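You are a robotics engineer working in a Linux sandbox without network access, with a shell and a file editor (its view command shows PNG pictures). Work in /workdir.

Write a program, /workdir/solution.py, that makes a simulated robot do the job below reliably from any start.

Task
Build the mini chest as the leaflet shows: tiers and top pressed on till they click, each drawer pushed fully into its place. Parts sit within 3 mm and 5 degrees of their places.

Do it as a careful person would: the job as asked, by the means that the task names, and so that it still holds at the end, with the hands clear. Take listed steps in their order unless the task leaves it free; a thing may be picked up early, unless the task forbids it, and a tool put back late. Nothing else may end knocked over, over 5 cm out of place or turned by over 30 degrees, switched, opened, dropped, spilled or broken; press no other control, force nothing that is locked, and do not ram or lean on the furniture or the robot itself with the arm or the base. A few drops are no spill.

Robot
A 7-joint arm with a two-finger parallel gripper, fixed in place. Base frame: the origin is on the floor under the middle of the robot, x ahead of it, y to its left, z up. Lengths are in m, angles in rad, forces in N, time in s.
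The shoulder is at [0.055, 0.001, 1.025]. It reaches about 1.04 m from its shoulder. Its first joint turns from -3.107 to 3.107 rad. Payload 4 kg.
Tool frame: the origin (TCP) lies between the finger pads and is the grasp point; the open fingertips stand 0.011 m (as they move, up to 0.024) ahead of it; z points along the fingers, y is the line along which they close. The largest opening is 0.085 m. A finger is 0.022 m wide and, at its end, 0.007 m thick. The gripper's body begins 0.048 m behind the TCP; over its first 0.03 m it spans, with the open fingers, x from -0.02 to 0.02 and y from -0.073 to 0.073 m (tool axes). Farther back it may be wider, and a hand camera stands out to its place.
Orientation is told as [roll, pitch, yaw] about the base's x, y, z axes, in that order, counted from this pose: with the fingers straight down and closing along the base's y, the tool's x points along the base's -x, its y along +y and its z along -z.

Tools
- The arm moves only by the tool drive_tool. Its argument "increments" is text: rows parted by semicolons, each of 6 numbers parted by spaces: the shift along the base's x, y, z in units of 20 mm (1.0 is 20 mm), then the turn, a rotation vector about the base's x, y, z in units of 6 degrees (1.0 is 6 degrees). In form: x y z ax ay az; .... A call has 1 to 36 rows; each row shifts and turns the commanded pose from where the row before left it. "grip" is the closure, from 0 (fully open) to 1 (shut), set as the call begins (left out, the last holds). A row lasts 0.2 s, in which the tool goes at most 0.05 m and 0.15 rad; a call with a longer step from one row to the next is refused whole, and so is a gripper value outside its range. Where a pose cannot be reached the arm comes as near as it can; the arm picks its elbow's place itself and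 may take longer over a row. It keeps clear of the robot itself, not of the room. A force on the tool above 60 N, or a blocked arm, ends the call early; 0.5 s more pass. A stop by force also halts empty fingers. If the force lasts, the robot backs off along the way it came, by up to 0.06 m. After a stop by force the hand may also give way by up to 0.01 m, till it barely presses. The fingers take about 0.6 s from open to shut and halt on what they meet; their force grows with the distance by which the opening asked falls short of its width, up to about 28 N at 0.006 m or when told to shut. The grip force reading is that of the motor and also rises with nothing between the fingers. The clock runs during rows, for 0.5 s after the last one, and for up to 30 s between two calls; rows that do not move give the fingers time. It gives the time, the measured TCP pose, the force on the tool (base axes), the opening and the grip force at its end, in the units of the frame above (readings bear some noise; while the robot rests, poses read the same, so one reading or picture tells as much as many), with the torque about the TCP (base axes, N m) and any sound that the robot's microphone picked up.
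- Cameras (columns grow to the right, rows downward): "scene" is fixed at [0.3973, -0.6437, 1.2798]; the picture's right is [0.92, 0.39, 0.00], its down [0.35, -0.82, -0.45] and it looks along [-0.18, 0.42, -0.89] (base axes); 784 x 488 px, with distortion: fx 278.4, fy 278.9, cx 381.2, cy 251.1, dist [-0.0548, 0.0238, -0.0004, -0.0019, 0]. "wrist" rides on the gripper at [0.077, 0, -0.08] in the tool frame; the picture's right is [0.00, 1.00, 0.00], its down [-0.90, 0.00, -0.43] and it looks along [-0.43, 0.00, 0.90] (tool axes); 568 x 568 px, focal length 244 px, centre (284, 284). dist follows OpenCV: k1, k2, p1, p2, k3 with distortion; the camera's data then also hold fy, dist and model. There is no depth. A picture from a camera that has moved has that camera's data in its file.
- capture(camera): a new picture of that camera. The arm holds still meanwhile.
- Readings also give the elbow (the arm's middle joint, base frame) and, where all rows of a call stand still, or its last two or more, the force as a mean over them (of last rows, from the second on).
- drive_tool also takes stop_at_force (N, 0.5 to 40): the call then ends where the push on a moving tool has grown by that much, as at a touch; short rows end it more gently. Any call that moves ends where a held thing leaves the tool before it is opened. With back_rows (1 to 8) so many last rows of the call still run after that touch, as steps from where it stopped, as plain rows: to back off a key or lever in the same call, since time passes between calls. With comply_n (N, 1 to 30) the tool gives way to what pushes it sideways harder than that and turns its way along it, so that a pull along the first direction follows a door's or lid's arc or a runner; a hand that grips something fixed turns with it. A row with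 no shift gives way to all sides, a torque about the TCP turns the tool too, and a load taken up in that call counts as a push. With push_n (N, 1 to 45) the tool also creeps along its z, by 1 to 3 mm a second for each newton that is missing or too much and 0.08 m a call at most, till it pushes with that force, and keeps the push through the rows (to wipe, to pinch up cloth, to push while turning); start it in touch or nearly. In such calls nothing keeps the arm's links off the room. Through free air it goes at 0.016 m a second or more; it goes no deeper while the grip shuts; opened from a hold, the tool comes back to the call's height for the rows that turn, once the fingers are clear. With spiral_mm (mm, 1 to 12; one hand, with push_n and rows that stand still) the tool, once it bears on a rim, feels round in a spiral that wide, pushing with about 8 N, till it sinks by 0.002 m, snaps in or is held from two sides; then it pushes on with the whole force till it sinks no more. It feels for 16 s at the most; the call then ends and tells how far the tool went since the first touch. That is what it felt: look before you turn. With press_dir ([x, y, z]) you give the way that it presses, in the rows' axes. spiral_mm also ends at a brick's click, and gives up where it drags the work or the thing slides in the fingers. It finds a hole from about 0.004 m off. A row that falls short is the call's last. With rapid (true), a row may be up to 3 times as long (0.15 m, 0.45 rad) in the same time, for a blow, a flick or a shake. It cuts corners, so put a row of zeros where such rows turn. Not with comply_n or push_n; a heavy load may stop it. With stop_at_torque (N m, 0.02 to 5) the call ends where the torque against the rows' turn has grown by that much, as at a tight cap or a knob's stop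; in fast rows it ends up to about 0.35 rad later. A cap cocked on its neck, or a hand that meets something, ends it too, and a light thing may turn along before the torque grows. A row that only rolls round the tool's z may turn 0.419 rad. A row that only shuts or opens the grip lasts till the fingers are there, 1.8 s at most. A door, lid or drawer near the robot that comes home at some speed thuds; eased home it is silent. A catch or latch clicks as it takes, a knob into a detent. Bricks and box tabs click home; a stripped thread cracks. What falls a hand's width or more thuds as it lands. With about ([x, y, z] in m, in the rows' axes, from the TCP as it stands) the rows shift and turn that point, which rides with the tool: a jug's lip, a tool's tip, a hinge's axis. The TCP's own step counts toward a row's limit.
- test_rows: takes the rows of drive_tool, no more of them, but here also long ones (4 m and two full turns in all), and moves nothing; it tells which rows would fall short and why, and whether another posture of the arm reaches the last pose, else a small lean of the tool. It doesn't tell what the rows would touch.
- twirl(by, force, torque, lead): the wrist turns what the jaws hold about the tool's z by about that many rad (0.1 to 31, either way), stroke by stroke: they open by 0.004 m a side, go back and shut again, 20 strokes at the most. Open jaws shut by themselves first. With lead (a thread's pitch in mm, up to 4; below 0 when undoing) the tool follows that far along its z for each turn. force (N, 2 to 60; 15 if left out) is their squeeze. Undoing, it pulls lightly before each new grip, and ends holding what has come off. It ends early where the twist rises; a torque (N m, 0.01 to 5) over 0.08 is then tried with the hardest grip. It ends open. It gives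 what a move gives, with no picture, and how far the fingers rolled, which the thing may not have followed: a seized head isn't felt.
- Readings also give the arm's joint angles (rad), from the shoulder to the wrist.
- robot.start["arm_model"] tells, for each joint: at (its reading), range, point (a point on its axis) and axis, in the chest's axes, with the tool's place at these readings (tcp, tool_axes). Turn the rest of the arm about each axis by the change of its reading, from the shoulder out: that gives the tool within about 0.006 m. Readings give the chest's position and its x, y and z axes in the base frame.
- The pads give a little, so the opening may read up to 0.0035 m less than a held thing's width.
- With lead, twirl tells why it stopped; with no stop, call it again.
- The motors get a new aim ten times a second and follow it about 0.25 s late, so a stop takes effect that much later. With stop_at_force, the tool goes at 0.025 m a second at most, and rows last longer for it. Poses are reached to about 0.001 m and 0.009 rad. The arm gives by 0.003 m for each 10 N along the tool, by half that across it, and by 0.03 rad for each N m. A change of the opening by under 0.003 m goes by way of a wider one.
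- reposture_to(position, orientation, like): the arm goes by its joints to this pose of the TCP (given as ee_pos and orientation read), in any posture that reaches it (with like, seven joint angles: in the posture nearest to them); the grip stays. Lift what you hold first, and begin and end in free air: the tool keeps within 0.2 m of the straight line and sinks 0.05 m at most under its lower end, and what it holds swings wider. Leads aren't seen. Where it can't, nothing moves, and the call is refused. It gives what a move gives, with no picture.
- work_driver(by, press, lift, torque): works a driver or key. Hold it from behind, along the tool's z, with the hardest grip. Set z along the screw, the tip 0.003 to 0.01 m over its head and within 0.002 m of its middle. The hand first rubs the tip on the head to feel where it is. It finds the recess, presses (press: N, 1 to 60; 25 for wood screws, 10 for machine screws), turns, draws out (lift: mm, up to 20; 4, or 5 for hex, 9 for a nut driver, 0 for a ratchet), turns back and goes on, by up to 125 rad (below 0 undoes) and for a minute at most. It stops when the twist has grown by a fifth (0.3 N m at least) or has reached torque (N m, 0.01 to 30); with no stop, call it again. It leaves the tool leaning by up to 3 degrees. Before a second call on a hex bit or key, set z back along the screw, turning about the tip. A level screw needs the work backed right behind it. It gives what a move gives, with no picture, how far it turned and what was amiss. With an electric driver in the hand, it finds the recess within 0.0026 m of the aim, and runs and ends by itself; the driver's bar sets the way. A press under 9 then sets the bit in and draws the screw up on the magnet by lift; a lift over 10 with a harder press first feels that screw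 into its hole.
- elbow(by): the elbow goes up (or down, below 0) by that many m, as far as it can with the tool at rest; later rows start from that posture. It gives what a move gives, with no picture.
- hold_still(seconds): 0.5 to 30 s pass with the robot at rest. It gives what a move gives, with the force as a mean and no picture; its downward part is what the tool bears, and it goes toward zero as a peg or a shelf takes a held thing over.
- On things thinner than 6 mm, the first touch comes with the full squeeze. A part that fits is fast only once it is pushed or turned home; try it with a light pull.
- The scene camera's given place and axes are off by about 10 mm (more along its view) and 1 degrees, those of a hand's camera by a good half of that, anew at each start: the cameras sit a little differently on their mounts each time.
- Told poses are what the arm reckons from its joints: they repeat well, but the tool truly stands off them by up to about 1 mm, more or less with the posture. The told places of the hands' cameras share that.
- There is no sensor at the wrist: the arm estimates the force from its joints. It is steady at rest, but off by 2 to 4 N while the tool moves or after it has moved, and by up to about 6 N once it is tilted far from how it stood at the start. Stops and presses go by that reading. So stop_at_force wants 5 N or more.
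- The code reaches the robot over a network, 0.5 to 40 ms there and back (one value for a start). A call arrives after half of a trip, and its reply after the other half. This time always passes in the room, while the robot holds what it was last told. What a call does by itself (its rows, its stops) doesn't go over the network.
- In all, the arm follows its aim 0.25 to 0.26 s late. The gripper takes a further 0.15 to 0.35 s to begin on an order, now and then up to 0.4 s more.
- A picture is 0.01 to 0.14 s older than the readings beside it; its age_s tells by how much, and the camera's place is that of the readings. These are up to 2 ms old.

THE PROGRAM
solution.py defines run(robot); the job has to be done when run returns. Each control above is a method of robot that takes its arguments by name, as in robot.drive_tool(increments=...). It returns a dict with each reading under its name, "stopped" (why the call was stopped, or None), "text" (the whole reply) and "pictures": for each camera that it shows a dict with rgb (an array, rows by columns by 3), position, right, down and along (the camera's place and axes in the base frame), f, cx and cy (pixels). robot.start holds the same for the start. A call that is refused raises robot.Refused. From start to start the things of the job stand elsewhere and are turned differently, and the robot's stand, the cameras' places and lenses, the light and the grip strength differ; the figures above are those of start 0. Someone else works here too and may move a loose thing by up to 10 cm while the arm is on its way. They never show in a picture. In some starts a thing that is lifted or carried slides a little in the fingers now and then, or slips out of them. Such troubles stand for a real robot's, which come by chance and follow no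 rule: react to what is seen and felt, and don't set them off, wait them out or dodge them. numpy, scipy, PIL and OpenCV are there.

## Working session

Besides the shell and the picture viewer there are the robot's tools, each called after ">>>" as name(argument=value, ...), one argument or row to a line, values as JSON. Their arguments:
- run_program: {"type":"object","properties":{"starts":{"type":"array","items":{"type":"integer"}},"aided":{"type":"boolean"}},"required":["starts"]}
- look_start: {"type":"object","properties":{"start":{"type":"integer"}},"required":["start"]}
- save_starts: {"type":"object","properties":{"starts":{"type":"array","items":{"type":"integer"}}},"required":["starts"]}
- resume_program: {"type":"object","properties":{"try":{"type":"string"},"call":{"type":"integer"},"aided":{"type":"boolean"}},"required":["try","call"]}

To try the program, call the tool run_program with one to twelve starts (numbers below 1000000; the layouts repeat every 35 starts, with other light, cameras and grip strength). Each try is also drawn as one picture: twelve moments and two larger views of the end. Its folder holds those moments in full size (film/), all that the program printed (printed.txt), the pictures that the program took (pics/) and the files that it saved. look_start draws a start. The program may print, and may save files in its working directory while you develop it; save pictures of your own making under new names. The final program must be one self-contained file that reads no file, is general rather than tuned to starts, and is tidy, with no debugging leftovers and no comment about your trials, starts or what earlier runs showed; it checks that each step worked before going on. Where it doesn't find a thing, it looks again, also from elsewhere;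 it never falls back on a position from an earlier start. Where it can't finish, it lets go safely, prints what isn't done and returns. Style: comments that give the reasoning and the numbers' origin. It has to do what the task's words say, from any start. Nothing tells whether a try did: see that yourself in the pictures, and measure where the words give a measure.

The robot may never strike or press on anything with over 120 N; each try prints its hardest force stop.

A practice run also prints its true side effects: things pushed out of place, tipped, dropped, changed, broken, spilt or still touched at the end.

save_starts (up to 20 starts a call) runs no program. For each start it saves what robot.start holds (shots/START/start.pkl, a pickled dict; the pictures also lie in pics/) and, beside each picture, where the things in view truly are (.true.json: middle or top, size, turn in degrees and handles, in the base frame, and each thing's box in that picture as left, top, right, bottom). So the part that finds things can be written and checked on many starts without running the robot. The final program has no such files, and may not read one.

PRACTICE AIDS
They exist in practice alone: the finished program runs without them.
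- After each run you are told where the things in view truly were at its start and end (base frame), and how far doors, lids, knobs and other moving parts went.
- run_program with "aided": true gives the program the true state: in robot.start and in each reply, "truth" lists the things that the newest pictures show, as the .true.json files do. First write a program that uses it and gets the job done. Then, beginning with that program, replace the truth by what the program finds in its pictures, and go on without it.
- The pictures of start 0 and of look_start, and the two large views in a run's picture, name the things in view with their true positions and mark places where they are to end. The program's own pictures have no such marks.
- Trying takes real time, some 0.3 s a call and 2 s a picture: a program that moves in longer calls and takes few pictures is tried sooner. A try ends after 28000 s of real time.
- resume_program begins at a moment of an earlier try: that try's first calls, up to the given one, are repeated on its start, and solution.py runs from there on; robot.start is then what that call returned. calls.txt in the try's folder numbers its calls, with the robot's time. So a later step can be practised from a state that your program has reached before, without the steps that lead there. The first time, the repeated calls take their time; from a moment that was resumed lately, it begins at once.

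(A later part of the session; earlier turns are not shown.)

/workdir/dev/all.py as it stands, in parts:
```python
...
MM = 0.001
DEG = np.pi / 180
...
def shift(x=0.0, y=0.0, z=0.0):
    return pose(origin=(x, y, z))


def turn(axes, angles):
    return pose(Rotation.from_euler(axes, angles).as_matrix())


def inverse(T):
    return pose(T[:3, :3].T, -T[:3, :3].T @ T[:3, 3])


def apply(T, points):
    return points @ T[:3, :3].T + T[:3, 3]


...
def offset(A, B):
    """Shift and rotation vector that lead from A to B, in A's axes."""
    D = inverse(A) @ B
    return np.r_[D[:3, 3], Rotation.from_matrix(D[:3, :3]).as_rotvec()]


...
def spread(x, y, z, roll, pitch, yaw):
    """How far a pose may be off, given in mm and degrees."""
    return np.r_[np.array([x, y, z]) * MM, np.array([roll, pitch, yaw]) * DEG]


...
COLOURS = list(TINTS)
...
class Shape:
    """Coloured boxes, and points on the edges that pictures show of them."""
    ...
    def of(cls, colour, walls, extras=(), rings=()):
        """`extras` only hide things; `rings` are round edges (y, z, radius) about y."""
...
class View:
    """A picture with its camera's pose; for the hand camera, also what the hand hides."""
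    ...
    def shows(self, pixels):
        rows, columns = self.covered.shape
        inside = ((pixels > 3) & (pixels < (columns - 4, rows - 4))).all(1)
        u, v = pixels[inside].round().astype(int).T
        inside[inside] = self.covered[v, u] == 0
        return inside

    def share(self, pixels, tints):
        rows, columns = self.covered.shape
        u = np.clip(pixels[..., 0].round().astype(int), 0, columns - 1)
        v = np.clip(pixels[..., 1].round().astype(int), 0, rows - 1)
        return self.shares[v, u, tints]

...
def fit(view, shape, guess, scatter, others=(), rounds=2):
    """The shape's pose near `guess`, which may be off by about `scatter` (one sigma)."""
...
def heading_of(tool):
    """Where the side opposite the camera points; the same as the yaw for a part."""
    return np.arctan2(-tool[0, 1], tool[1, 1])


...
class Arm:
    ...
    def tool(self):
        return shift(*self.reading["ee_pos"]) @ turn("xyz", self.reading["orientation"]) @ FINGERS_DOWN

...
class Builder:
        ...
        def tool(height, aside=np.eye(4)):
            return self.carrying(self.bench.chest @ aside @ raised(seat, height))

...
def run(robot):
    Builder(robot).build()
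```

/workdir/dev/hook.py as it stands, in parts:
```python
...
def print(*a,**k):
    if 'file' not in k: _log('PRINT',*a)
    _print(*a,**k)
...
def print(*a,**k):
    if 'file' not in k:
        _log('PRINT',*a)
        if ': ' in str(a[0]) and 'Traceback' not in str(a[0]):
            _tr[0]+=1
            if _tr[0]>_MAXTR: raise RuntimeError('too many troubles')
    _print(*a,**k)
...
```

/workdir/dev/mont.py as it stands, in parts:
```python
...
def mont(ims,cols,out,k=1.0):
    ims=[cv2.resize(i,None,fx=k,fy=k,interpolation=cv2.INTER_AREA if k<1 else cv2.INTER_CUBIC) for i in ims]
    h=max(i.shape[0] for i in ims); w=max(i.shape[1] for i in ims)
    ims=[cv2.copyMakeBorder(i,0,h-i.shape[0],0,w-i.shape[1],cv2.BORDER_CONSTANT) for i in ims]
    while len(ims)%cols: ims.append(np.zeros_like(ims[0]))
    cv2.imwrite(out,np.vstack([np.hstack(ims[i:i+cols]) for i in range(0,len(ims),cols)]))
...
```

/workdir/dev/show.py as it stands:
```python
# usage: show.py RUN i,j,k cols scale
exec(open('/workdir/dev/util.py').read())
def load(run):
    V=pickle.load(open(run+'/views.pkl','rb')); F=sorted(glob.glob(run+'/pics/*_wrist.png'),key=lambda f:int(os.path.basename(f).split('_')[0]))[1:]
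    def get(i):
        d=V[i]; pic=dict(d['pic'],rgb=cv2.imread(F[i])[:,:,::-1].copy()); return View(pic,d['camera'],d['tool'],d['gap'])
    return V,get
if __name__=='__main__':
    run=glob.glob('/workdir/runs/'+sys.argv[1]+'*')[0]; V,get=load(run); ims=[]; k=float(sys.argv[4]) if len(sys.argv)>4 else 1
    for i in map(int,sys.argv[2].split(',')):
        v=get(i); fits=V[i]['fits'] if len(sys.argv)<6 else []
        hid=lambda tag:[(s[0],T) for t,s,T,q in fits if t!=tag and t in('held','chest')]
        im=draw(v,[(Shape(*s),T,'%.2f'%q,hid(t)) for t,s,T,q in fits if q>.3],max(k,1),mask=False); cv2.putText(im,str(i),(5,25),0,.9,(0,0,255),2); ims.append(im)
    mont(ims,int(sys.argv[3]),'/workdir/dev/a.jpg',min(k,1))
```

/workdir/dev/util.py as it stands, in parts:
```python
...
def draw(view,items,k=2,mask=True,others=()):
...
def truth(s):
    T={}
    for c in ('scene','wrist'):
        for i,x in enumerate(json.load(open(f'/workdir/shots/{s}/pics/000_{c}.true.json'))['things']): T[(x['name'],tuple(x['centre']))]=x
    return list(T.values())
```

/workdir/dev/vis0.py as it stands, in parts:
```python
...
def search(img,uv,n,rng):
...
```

View /workdir/dev/a.jpg

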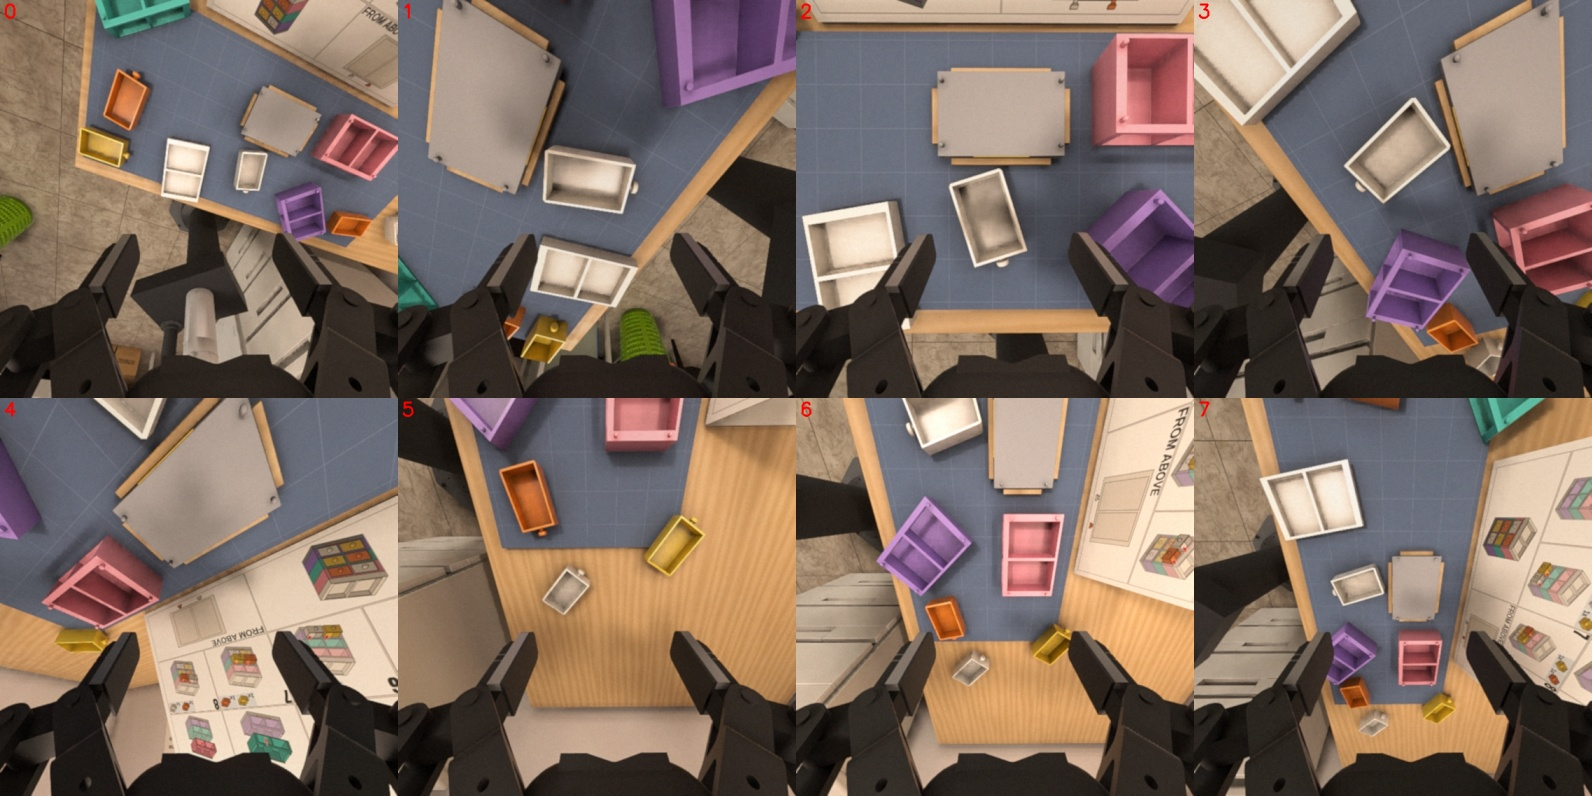

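```bash
cd /workdir; export OMP_NUM_THREADS=1; cat > dev/t35.py <<'EOF'
exec(open('/workdir/dev/show.py').read().split("if __name__")[0])
import re, multiprocessing as mp
cv2.setNumThreads(1)
SHEET=Shape.of('white',[(-210,210,0,1,0,297)])
def one(run):
    s=int(run.split('start')[1]); X=truth(s); lf=[x for x in X if 'leaflet' in x['name']]
    log=open(run+'/log.txt').read(); m=re.search(r'CAL \((\S+) (\S+) (\S+) \| \S+ \S+ (\S+)\)',log)
    jig=shift(*[float(x)/1e3 for x in m.groups()[:3]])@turn('z',float(m.group(4))*DEG)
    V,get=load(run); out=run[-12:]
    if lf:
        L=inverse(jig)@shift(*lf[0]['centre'])@turn('z',lf[0]['yaw']*DEG)@shift(y=-.0965); out+=' true (%.0f %.0f %.1f) size %s'%(L[0,3]*1e3,L[1,3]*1e3,heading_of(L)/DEG,lf[0]['size'])
    mount=inverse(V[6]['tool'])@V[6]['camera']; bal=get(0).balance
    for i in range(8):
        v=get(i); v=View(v.picture,v.tool@mount,v.tool,v.gap,bal)
        f=fit(v,SHEET,jig@shift(0,.125,-.009)@turn('x',-27*DEG),spread(14,10,5,.5,1.2,2.5))
        L=inverse(jig)@f.pose
        if f.quality>.3: out+='\n      %d q %.2f vis %.2f (%.0f %.0f %.0f | %.1f)'%(i,f.quality,f.visible,*L[:3,3]*1e3,np.arctan2(L[1,0],L[0,0])/DEG)
    return out
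with mp.Pool(2) as P:
    for o in P.map(one,sorted(glob.glob('/workdir/runs/029_*')+glob.glob('/workdir/runs/027_*'))): print(o)
EOF
python3 dev/t35.py
```

```text
s/027_start0
      2 q 0.94 vis 0.22 (12 128 -11 | -1.9)
      4 q 0.71 vis 0.40 (2 127 -8 | -6.0)
      5 q 0.80 vis 0.14 (18 126 -9 | -1.5)
      6 q 0.96 vis 0.32 (18 124 -8 | -2.5)
      7 q 0.97 vis 0.29 (17 125 -9 | -1.4)
/027_start11 true (14 134 -2.0) size [0.42, 0.193, 0.265]
      0 q 0.95 vis 0.38 (15 136 -10 | -1.7)
      2 q 0.78 vis 0.23 (10 137 -8 | -1.9)
      4 q 0.85 vis 0.40 (-2 137 -7 | -6.1)
      5 q 0.68 vis 0.10 (11 136 -11 | -0.3)
/027_start17 true (19 124 -2.1) size [0.42, 0.193, 0.265]
      0 q 0.78 vis 0.29 (18 127 -10 | -2.1)
      2 q 0.57 vis 0.22 (14 130 -11 | -1.7)
      4 q 0.73 vis 0.40 (5 128 -7 | -5.2)
      5 q 0.73 vis 0.12 (18 128 -10 | -1.4)
      7 q 0.69 vis 0.07 (16 123 -4 | -1.8)
/027_start19
      0 q 0.78 vis 0.29 (11 142 -13 | 2.1)
      2 q 0.49 vis 0.21 (6 139 -4 | 1.1)
      4 q 0.80 vis 0.44 (-3 138 -6 | -3.4)
      5 q 0.68 vis 0.09 (11 143 -11 | 2.6)
      6 q 0.89 vis 0.30 (16 142 -10 | 0.6)
      7 q 0.88 vis 0.38 (16 138 -2 | 1.8)
/027_start22 true (19 135 -3.1) size [0.42, 0.193, 0.265]
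      0 q 0.92 vis 0.32 (15 137 -6 | -4.0)
      2 q 0.48 vis 0.22 (2 139 -6 | -2.9)
      4 q 0.78 vis 0.41 (1 139 -5 | -7.7)
      5 q 0.69 vis 0.11 (13 137 -11 | -2.0)
      6 q 0.60 vis 0.15 (-0 128 1 | -0.4)
      7 q 0.57 vis 0.14 (16 114 -2 | 2.9)
s/027_start9
      0 q 0.90 vis 0.12 (2 126 -9 | 1.9)
      1 q 0.83 vis 0.08 (-1 128 -8 | 1.4)
      2 q 0.86 vis 0.21 (-1 128 -8 | 1.4)
      4 q 0.80 vis 0.43 (-7 129 -11 | -1.8)
      5 q 0.82 vis 0.09 (4 128 -9 | 1.7)
/029_start23
      0 q 0.83 vis 0.28 (6 120 -9 | -0.7)
      2 q 0.63 vis 0.33 (6 120 -9 | -0.7)
      4 q 0.77 vis 0.46 (-3 122 -11 | -5.4)
      5 q 0.62 vis 0.11 (8 119 -9 | -0.4)
      6 q 0.87 vis 0.31 (10 119 -7 | -1.4)
      7 q 0.82 vis 0.38 (10 119 -8 | -0.2)
/029_start27
      0 q 0.98 vis 0.11 (-0 143 -11 | 2.4)
      2 q 0.68 vis 0.17 (16 144 -7 | 1.4)
      4 q 0.85 vis 0.41 (2 141 -5 | -2.2)
      5 q 0.81 vis 0.10 (22 145 -10 | 2.5)
      6 q 0.97 vis 0.30 (23 143 -9 | 1.4)
      7 q 0.69 vis 0.28 (-5 142 -11 | 2.4)
/029_start28
      0 q 0.83 vis 0.19 (-0 139 -11 | -3.6)
      2 q 0.68 vis 0.21 (2 136 -6 | -2.5)
      4 q 0.85 vis 0.40 (0 134 -6 | -7.8)
      5 q 0.65 vis 0.12 (18 137 -11 | -2.2)
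      6 q 0.92 vis 0.33 (21 138 -9 | -4.2)
      7 q 0.90 vis 0.29 (19 142 -17 | -3.0)
/029_start29
      0 q 0.96 vis 0.20 (15 121 -7 | 0.8)
      2 q 0.70 vis 0.32 (12 118 -4 | 0.4)
      4 q 0.76 vis 0.42 (1 124 -9 | -3.1)
      5 q 0.68 vis 0.10 (10 123 -9 | 1.0)
      6 q 0.96 vis 0.31 (13 121 -8 | 0.2)
      7 q 0.96 vis 0.41 (14 119 -3 | 1.4)
/029_start30 true (18 135 0.1) size [0.42, 0.193, 0.265]
      0 q 0.93 vis 0.36 (20 136 -7 | 0.7)
      2 q 0.52 vis 0.16 (-0 138 -6 | 0.2)
      4 q 0.83 vis 0.36 (-0 136 -7 | -3.3)
      5 q 0.73 vis 0.13 (17 140 -11 | 0.9)
      6 q 0.95 vis 0.33 (19 139 -10 | -0.6)
      7 q 0.65 vis 0.31 (-11 139 -11 | 0.4)
/029_start31
      4 q 0.84 vis 0.42 (9 140 -1 | -3.9)
      5 q 0.71 vis 0.10 (25 148 -10 | 1.8)
      6 q 0.95 vis 0.31 (36 146 -8 | 0.2)
      7 q 0.64 vis 0.28 (1 146 -11 | 1.3)
/029_start32 true (3 115 0.1) size [0.42, 0.193, 0.265]
      0 q 0.94 vis 0.29 (3 118 -8 | 0.4)
      1 q 0.59 vis 0.12 (-1 120 -10 | 0.3)
      2 q 0.50 vis 0.22 (0 122 -10 | 0.0)
      4 q 0.73 vis 0.39 (-7 123 -11 | -3.8)
      5 q 0.76 vis 0.13 (3 119 -9 | 0.1)
      6 q 0.95 vis 0.30 (3 118 -8 | -0.7)
      7 q 0.92 vis 0.30 (2 118 -9 | 0.4)
/029_start33 true (26 140 1.8) size [0.42, 0.193, 0.265]
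      0 q 0.93 vis 0.38 (25 140 -2 | 1.9)
      2 q 0.32 vis 0.31 (3 110 -11 | -0.1)
      4 q 0.79 vis 0.41 (3 141 -5 | -3.0)
      5 q 0.69 vis 0.10 (21 144 -12 | 2.7)
/029_start34 true (-1 113 -0.1) size [0.42, 0.193, 0.265]
      0 q 0.87 vis 0.30 (-1 114 -5 | -0.1)
      2 q 0.76 vis 0.32 (-0 116 -6 | 0.0)
      4 q 0.76 vis 0.44 (-7 121 -12 | -3.6)
      5 q 0.59 vis 0.07 (-1 120 -8 | -0.8)
      6 q 0.87 vis 0.29 (1 118 -8 | -0.6)
      7 q 0.85 vis 0.41 (1 115 -2 | 0.5)
s/029_start9
      0 q 0.91 vis 0.12 (2 126 -9 | 2.0)
      1 q 0.86 vis 0.07 (-2 128 -7 | 1.3)
      2 q 0.85 vis 0.20 (-1 128 -8 | 1.4)
      4 q 0.81 vis 0.44 (-6 129 -10 | -1.7)
      5 q 0.78 vis 0.10 (3 128 -9 | 1.8)
```

```bash
cd /workdir; export OMP_NUM_THREADS=1; cat > dev/t36.py <<'EOF'
exec(open('/workdir/dev/t35.py').read().split("def one")[0])
ims=[]
for run,i in (('029_start33',4),('029_start33',0),('029_start30',6),('029_start30',7)):
    run='/workdir/runs/'+run; s=int(run.split('start')[1]); lf=[x for x in truth(s) if 'leaflet' in x['name']][0]
    V,get=load(run); mount=inverse(V[6]['tool'])@V[6]['camera']; v=get(i); v=View(v.picture,v.tool@mount,v.tool,v.gap,get(0).balance)
    T=shift(*lf['centre'][:2],.72)@turn('z',lf['yaw']*DEG)@shift(y=-.0965)@turn('x',-27*DEG)
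    ims.append(draw(v,[(SHEET,T,'')],1.3,mask=False))
    if len(ims)<3: ims.append(cv2.resize(cv2.cvtColor((v.shares[...,COLOURS.index('white')]*255).astype(np.uint8),cv2.COLOR_GRAY2BGR),ims[-1].shape[:2]))
mont(ims,3,'/workdir/dev/a.jpg',.7)
EOF
python3 dev/t36.py
```

```text
(no output)
```

View /workdir/dev/a.jpg

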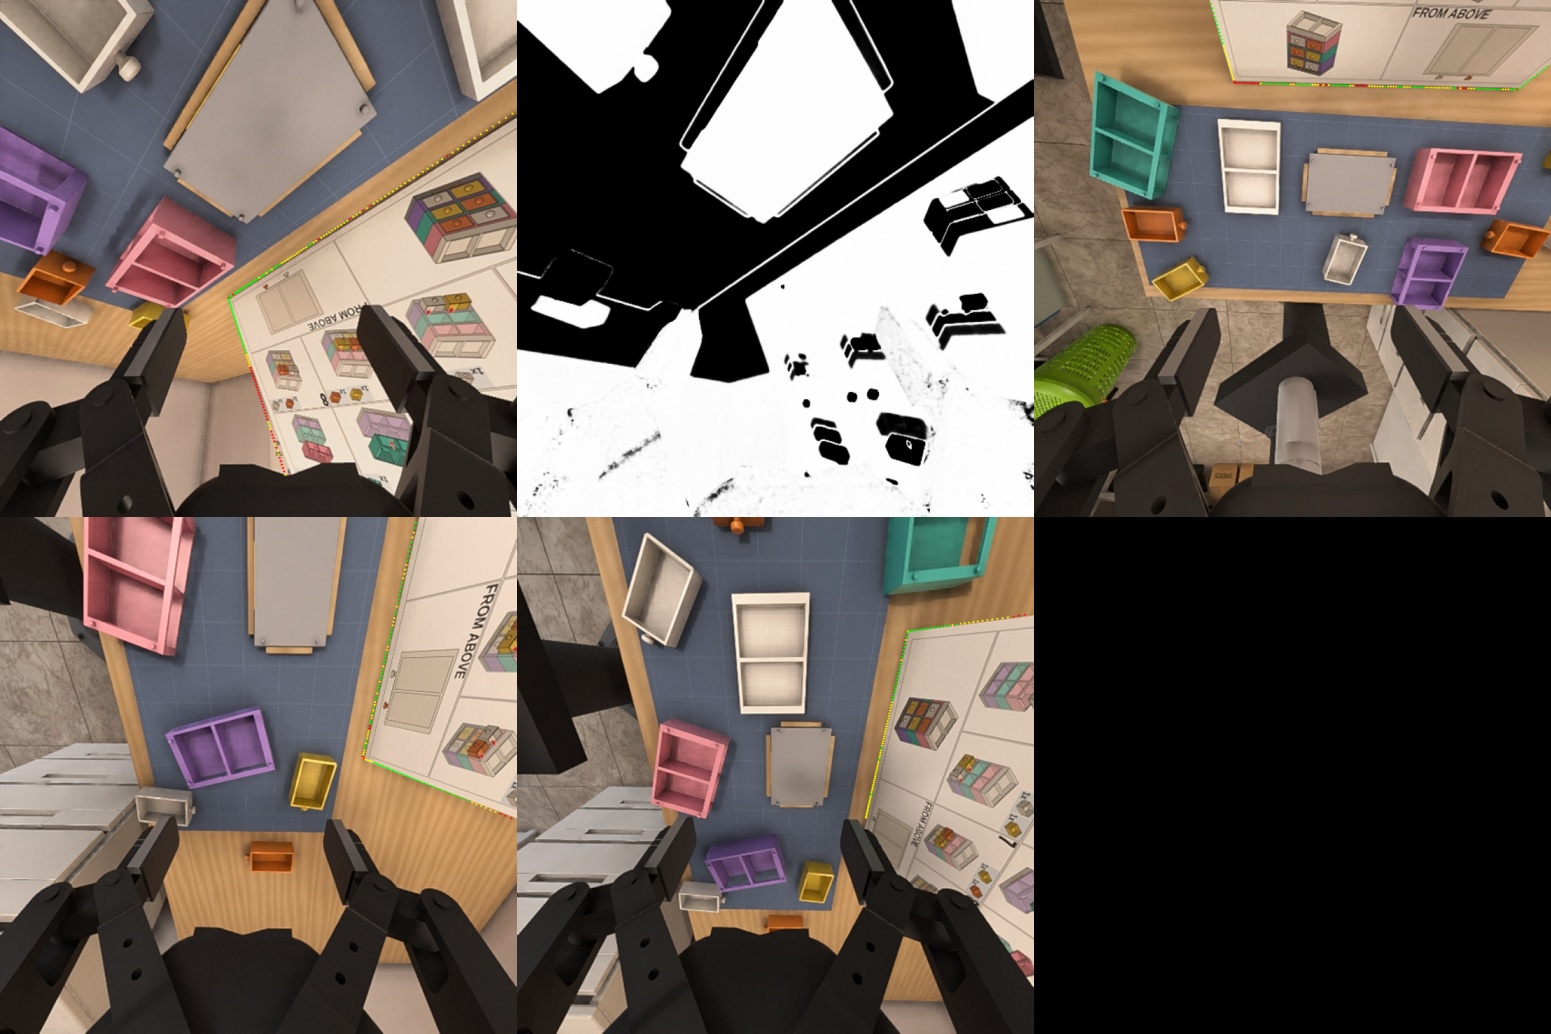

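```bash
cd /workdir; export OMP_NUM_THREADS=1; cat > dev/t37.py <<'EOF'
exec(open('/workdir/dev/t35.py').read().split("def one")[0])
for run in ('029_start33','029_start30','029_start32','029_start34','027_start11','027_start17'):
    run='/workdir/runs/'+run; s=int(run.split('start')[1]); lf=[x for x in truth(s) if 'leaflet' in x['name']][0]
    V,get=load(run); mount=inverse(V[6]['tool'])@V[6]['camera']; bal=get(0).balance
    F=shift(*lf['centre'][:2],.72)@turn('z',lf['yaw']*DEG)@shift(y=-.0965); o=''
    for i in (4,6,7):
        v=get(i); v=View(v.picture,v.tool@mount,v.tool,v.gap,bal)
        f=max((fit(v,SHEET,F@turn('x',-a*DEG),spread(2,2,1,2,.3,.4)) for a in (18,21,24)),key=lambda f:f.quality)
        e=offset(F,f.pose); o+=' | %.2f (%.0f %.0f %.0f) lean %.1f'%(f.quality,*e[:3]*1e3,e[3]/DEG)
    print(run[-11:],lf.get('tilt'),lf['foot_top_z'],o)
EOF
python3 dev/t37.py
```

```text
029_start33 0 [0.72, 0.985]  | 0.80 (2 3 3) lean -29.9 | 0.00 (0 0 0) lean -18.0 | 0.00 (0 0 0) lean -18.0
029_start30 0 [0.72, 0.985]  | 0.83 (1 0 1) lean -29.5 | 0.95 (2 3 0) lean -28.7 | 0.92 (1 2 -0) lean -26.3
029_start32 0 [0.72, 0.985]  | 0.73 (3 3 3) lean -29.7 | 0.93 (2 3 -0) lean -29.0 | 0.91 (-1 3 -0) lean -27.7
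029_start34 0 [0.72, 0.985]  | 0.77 (3 3 3) lean -29.5 | 0.86 (3 6 -0) lean -28.1 | 0.80 (-1 5 -0) lean -27.7
027_start11 0 [0.72, 0.985]  | 0.84 (2 1 2) lean -29.8 | 0.00 (0 0 0) lean -18.0 | 0.00 (0 0 0) lean -18.0
027_start17 0 [0.72, 0.985]  | 0.74 (2 2 2) lean -29.5 | 0.00 (0 0 0) lean -18.0 | 0.65 (1 2 2) lean -25.1
```

```bash
cd /workdir; export OMP_NUM_THREADS=1; cat > dev/t38.py <<'EOF'
exec(open('/workdir/dev/show.py').read().split("if __name__")[0])
import re, multiprocessing as mp
cv2.setNumThreads(1)
LEAFLET_LEAN=28.5*DEG
def leaflet_in(views, jig):
    def outline(margin):
        foot = [(x, 0, -margin) for x in np.linspace(-200, 200, 21)]
        sides = [(side * (210 + margin), 0, z) for side in (-1, 1) for z in np.linspace(10, 100, 10)]
        return np.array(foot + sides) * MM
    pairs = np.array([[outline(-m), outline(m)] for m in (3,10)]).transpose(1,0,2,3).reshape(2,-1,3)
    places = np.array(list(itertools.product(np.arange(-90, 91, 4), np.arange(100, 201, 4), [-9]))) * MM
    trials=[]
    for yaw in np.arange(-8, 8.1) * DEG:
        points = apply(jig, apply(turn("ZX", (yaw, -LEAFLET_LEAN)), pairs) + places[:, None, None])
        score=0
        for view in views:
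            pixels = view.pixels(points.reshape(-1, 3))
            white = view.share(pixels, COLOURS.index("white")).reshape(points.shape[:3])
            seen = view.shows(pixels).reshape(points.shape[:3]).all(1)
            score += ((white[:, 0] - white[:, 1]) * seen).sum(1)
        trials.append(np.c_[places[:,:2],np.full(len(places),yaw),score])
    return np.concatenate(trials)
def one(run):
    s=int(run.split('start')[1]); X=truth(s); lf=[x for x in X if 'leaflet' in x['name']]
    log=open(run+'/log.txt').read(); m=re.search(r'CAL \((\S+) (\S+) (\S+) \| \S+ \S+ (\S+)\)',log)
    jig=shift(*[float(x)/1e3 for x in m.groups()[:3]])@turn('z',float(m.group(4))*DEG)
    V,get=load(run); out=run[-12:]
    n=len(re.findall(r' view \d+',log[:m.start()]))
    mount=inverse(V[6]['tool'])@V[6]['camera']; bal=get(0).balance
    views=[View(v.picture,v.tool@mount,v.tool,v.gap,bal) for v in map(get,range(n-5,n))]
    t=time.time(); R=leaflet_in(views,jig); b=R[R[:,3].argmax()]
    out+=' best (%.0f %.0f %.0f) score %.0f'%(b[0]*1e3,b[1]*1e3,b[2]/DEG,b[3])
    for k in (4,8):
        P=R[R[:,3]>b[3]-k]; out+=' | x %.0f..%.0f y %.0f..%.0f yaw %.0f..%.0f'%(P[:,0].min()*1e3,P[:,0].max()*1e3,P[:,1].min()*1e3,P[:,1].max()*1e3,P[:,2].min()/DEG,P[:,2].max()/DEG)
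    if lf:
        L=inverse(jig)@shift(*lf[0]['centre'])@turn('z',lf[0]['yaw']*DEG)@shift(y=-.0965); out+=' true (%.0f %.0f %.0f)'%(L[0,3]*1e3,L[1,3]*1e3,heading_of(L)/DEG)
    return out+' %.1fs'%(time.time()-t)
with mp.Pool(2) as P:
    for o in P.map(one,sorted(glob.glob('/workdir/runs/029_*')+glob.glob('/workdir/runs/027_*')+glob.glob('/workdir/runs/026_*')+glob.glob('/workdir/runs/024_*'))): print(o)
EOF
python3 dev/t38.py
```

```text
multiprocessing.pool.RemoteTraceback: 
"""
Traceback (most recent call last):
  File "/workdir/dev/t38.py", line 26, in one
    jig=shift(*[float(x)/1e3 for x in m.groups()[:3]])@turn('z',float(m.group(4))*DEG)
                                      ^^^^^^^^
AttributeError: 'NoneType' object has no attribute 'groups'
"""

The above exception was the direct cause of the following exception:

Traceback (most recent call last):
  File "/workdir/dev/t38.py", line 39, in <module>
    for o in P.map(one,sorted(glob.glob('/workdir/runs/029_*')+glob.glob('/workdir/runs/027_*')+glob.glob('/workdir/runs/026_*')+glob.glob('/workdir/runs/024_*'))): print(o)
             ~~~~~^^^^^^^^^^^^^^^^^^^^^^^^^^^^^^^^^^^^^^^^^^^^^^^^^^^^^^^^^^^^^^^^^^^^^^^^^^^^^^^^^^^^^^^^^^^^^^^^^^^^^^^^^^^^^^^^^^^^^^^^^^^^^^^^^^^^^^^^^^^^^^^^^
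AttributeError: 'NoneType' object has no attribute 'groups'
```

```bash
cd /workdir; export OMP_NUM_THREADS=1; sed -i "s/^    jig=shift(\*\[float/    if not m: return 'no cal'\n    jig=shift(*[float/" dev/t38.py; python3 dev/t38.py
```

```text
/024_start10 best (34 144 0) score 49 | x 22..38 y 144..144 yaw -2..0 | x 14..42 y 140..144 yaw -2..1 0.8s
/024_start11 best (14 136 -2) score 138 | x 14..18 y 136..136 yaw -2..-2 | x 14..18 y 136..136 yaw -3..-2 true (15 134 -2) 0.9s
/024_start12 best (26 136 3) score 115 | x 26..34 y 136..136 yaw 3..3 | x 18..34 y 136..136 yaw 3..3 0.9s
/024_start13 best (26 124 0) score 113 | x 26..34 y 124..124 yaw 0..0 | x 26..34 y 124..124 yaw 0..0 0.8s
/024_start14 best (-18 120 0) score 89 | x -18..-14 y 120..120 yaw 0..0 | x -22..-14 y 120..120 yaw -1..0 0.8s
/024_start15 best (-22 128 1) score 120 | x -30..-22 y 124..128 yaw 1..1 | x -30..-22 y 124..128 yaw 0..1 0.8s
/024_start16 best (34 132 -4) score 97 | x 26..34 y 132..132 yaw -5..-4 | x 26..34 y 132..132 yaw -5..-4 0.8s
s/024_start2 best (6 124 -2) score 80 | x 2..6 y 124..124 yaw -2..-1 | x -6..14 y 124..124 yaw -2..0 0.8s
s/024_start5 best (-18 120 1) score 123 | x -22..-14 y 120..124 yaw 0..1 | x -26..-14 y 120..124 yaw 0..1 0.9s
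s/024_start7 best (10 116 -1) score 131 | x 10..22 y 116..120 yaw -1..1 | x 10..22 y 116..120 yaw -1..1 0.8s
s/024_start8 best (22 136 1) score 113 | x 22..26 y 136..136 yaw 1..2 | x 18..30 y 136..136 yaw 1..2 0.8s
no cal
/026_start11 best (14 136 -2) score 131 | x 14..18 y 136..136 yaw -3..-2 | x 14..18 y 136..136 yaw -3..-2 true (15 134 -2) 0.9s
/026_start13 best (38 124 0) score 103 | x 30..38 y 124..124 yaw 0..0 | x 26..38 y 124..124 yaw 0..0 0.9s
/026_start16 best (26 132 -5) score 96 | x 26..34 y 132..132 yaw -5..-4 | x 18..34 y 132..132 yaw -5..-4 0.8s
/026_start17 best (30 128 -1) score 107 | x 14..30 y 124..128 yaw -3..-1 | x 14..30 y 124..128 yaw -3..-1 true (19 124 -2) 0.8s
/026_start18 best (6 116 0) score 140 | x -2..6 y 116..116 yaw 0..0 | x -2..6 y 116..116 yaw 0..0 0.9s
/026_start19 best (22 148 1) score 94 | x -2..22 y 148..148 yaw 1..1 | x -6..30 y 144..148 yaw 0..3 0.9s
/026_start20 best (2 116 -1) score 126 | x 2..6 y 116..116 yaw -1..0 | x 2..6 y 116..116 yaw -1..0 0.9s
/026_start21 best (6 116 0) score 118 | x -2..6 y 116..116 yaw -1..0 | x -2..6 y 116..116 yaw -1..0 true (-0 112 0) 0.9s
/026_start24 best (6 128 -1) score 114 | x 6..10 y 128..128 yaw -1..-1 | x 6..10 y 128..128 yaw -1..-1 0.9s
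/026_start25 best (10 124 1) score 111 | x 2..10 y 120..124 yaw 0..1 | x 2..10 y 120..124 yaw 0..1 0.8s
/026_start26 best (6 116 0) score 78 | x 2..6 y 116..116 yaw -1..0 | x 2..10 y 116..116 yaw -1..0 0.8s
s/026_start9 best (10 128 2) score 89 | x -2..14 y 124..128 yaw 0..2 | x -2..14 y 124..128 yaw 0..2 0.9s
s/027_start0 best (22 124 -2) score 79 | x 18..26 y 124..124 yaw -3..-1 | x 18..30 y 124..128 yaw -3..-1 0.8s
/027_start11 best (18 136 -2) score 125 | x 14..18 y 136..136 yaw -2..-2 | x 14..22 y 136..136 yaw -3..-2 true (14 134 -2) 0.9s
/027_start17 best (30 128 -1) score 106 | x 18..30 y 124..128 yaw -3..-1 | x 14..34 y 124..128 yaw -3..-1 true (19 124 -2) 0.9s
/027_start19 best (18 140 2) score 107 | x 18..22 y 140..140 yaw 2..2 | x 14..30 y 140..140 yaw 1..2 0.9s
/027_start22 best (22 136 -3) score 113 | x 18..26 y 136..136 yaw -4..-3 | x 14..30 y 136..140 yaw -4..-3 true (19 135 -3) 0.9s
s/027_start9 best (10 128 2) score 91 | x 2..10 y 124..128 yaw 1..2 | x -2..14 y 124..128 yaw 0..2 0.8s
/029_start23 best (14 120 -1) score 113 | x 14..18 y 120..120 yaw -1..-1 | x 6..18 y 120..120 yaw -2..0 0.8s
/029_start27 best (26 144 2) score 85 | x 22..34 y 144..144 yaw 1..3 | x 18..38 y 140..144 yaw 0..3 0.8s
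/029_start28 best (22 136 -4) score 93 | x 22..26 y 136..136 yaw -4..-3 | x 18..30 y 136..136 yaw -5..-2 0.8s
/029_start29 best (18 124 0) score 124 | x 18..18 y 124..124 yaw 0..0 | x 18..22 y 124..124 yaw 0..1 0.9s
/029_start30 best (22 136 0) score 120 | x 18..22 y 136..136 yaw 0..0 | x 14..22 y 136..136 yaw 0..0 true (18 135 0) 0.9s
/029_start31 best (46 148 2) score 61 | x 38..50 y 144..148 yaw 0..2 | x 38..50 y 144..148 yaw 0..2 0.8s
/029_start32 best (2 116 0) score 132 | x -2..6 y 116..116 yaw 0..0 | x -2..6 y 116..116 yaw -1..0 true (3 115 0) 0.9s
/029_start33 best (22 140 1) score 126 | x 22..26 y 140..140 yaw 1..1 | x 22..26 y 140..140 yaw 1..2 true (26 140 2) 0.9s
/029_start34 best (6 116 0) score 138 | x 2..6 y 116..116 yaw 0..0 | x -2..6 y 116..116 yaw 0..0 true (-1 113 -0) 0.9s
s/029_start9 best (6 128 1) score 90 | x 2..10 y 124..128 yaw 1..2 | x -2..14 y 124..128 yaw 0..2 0.9s
```

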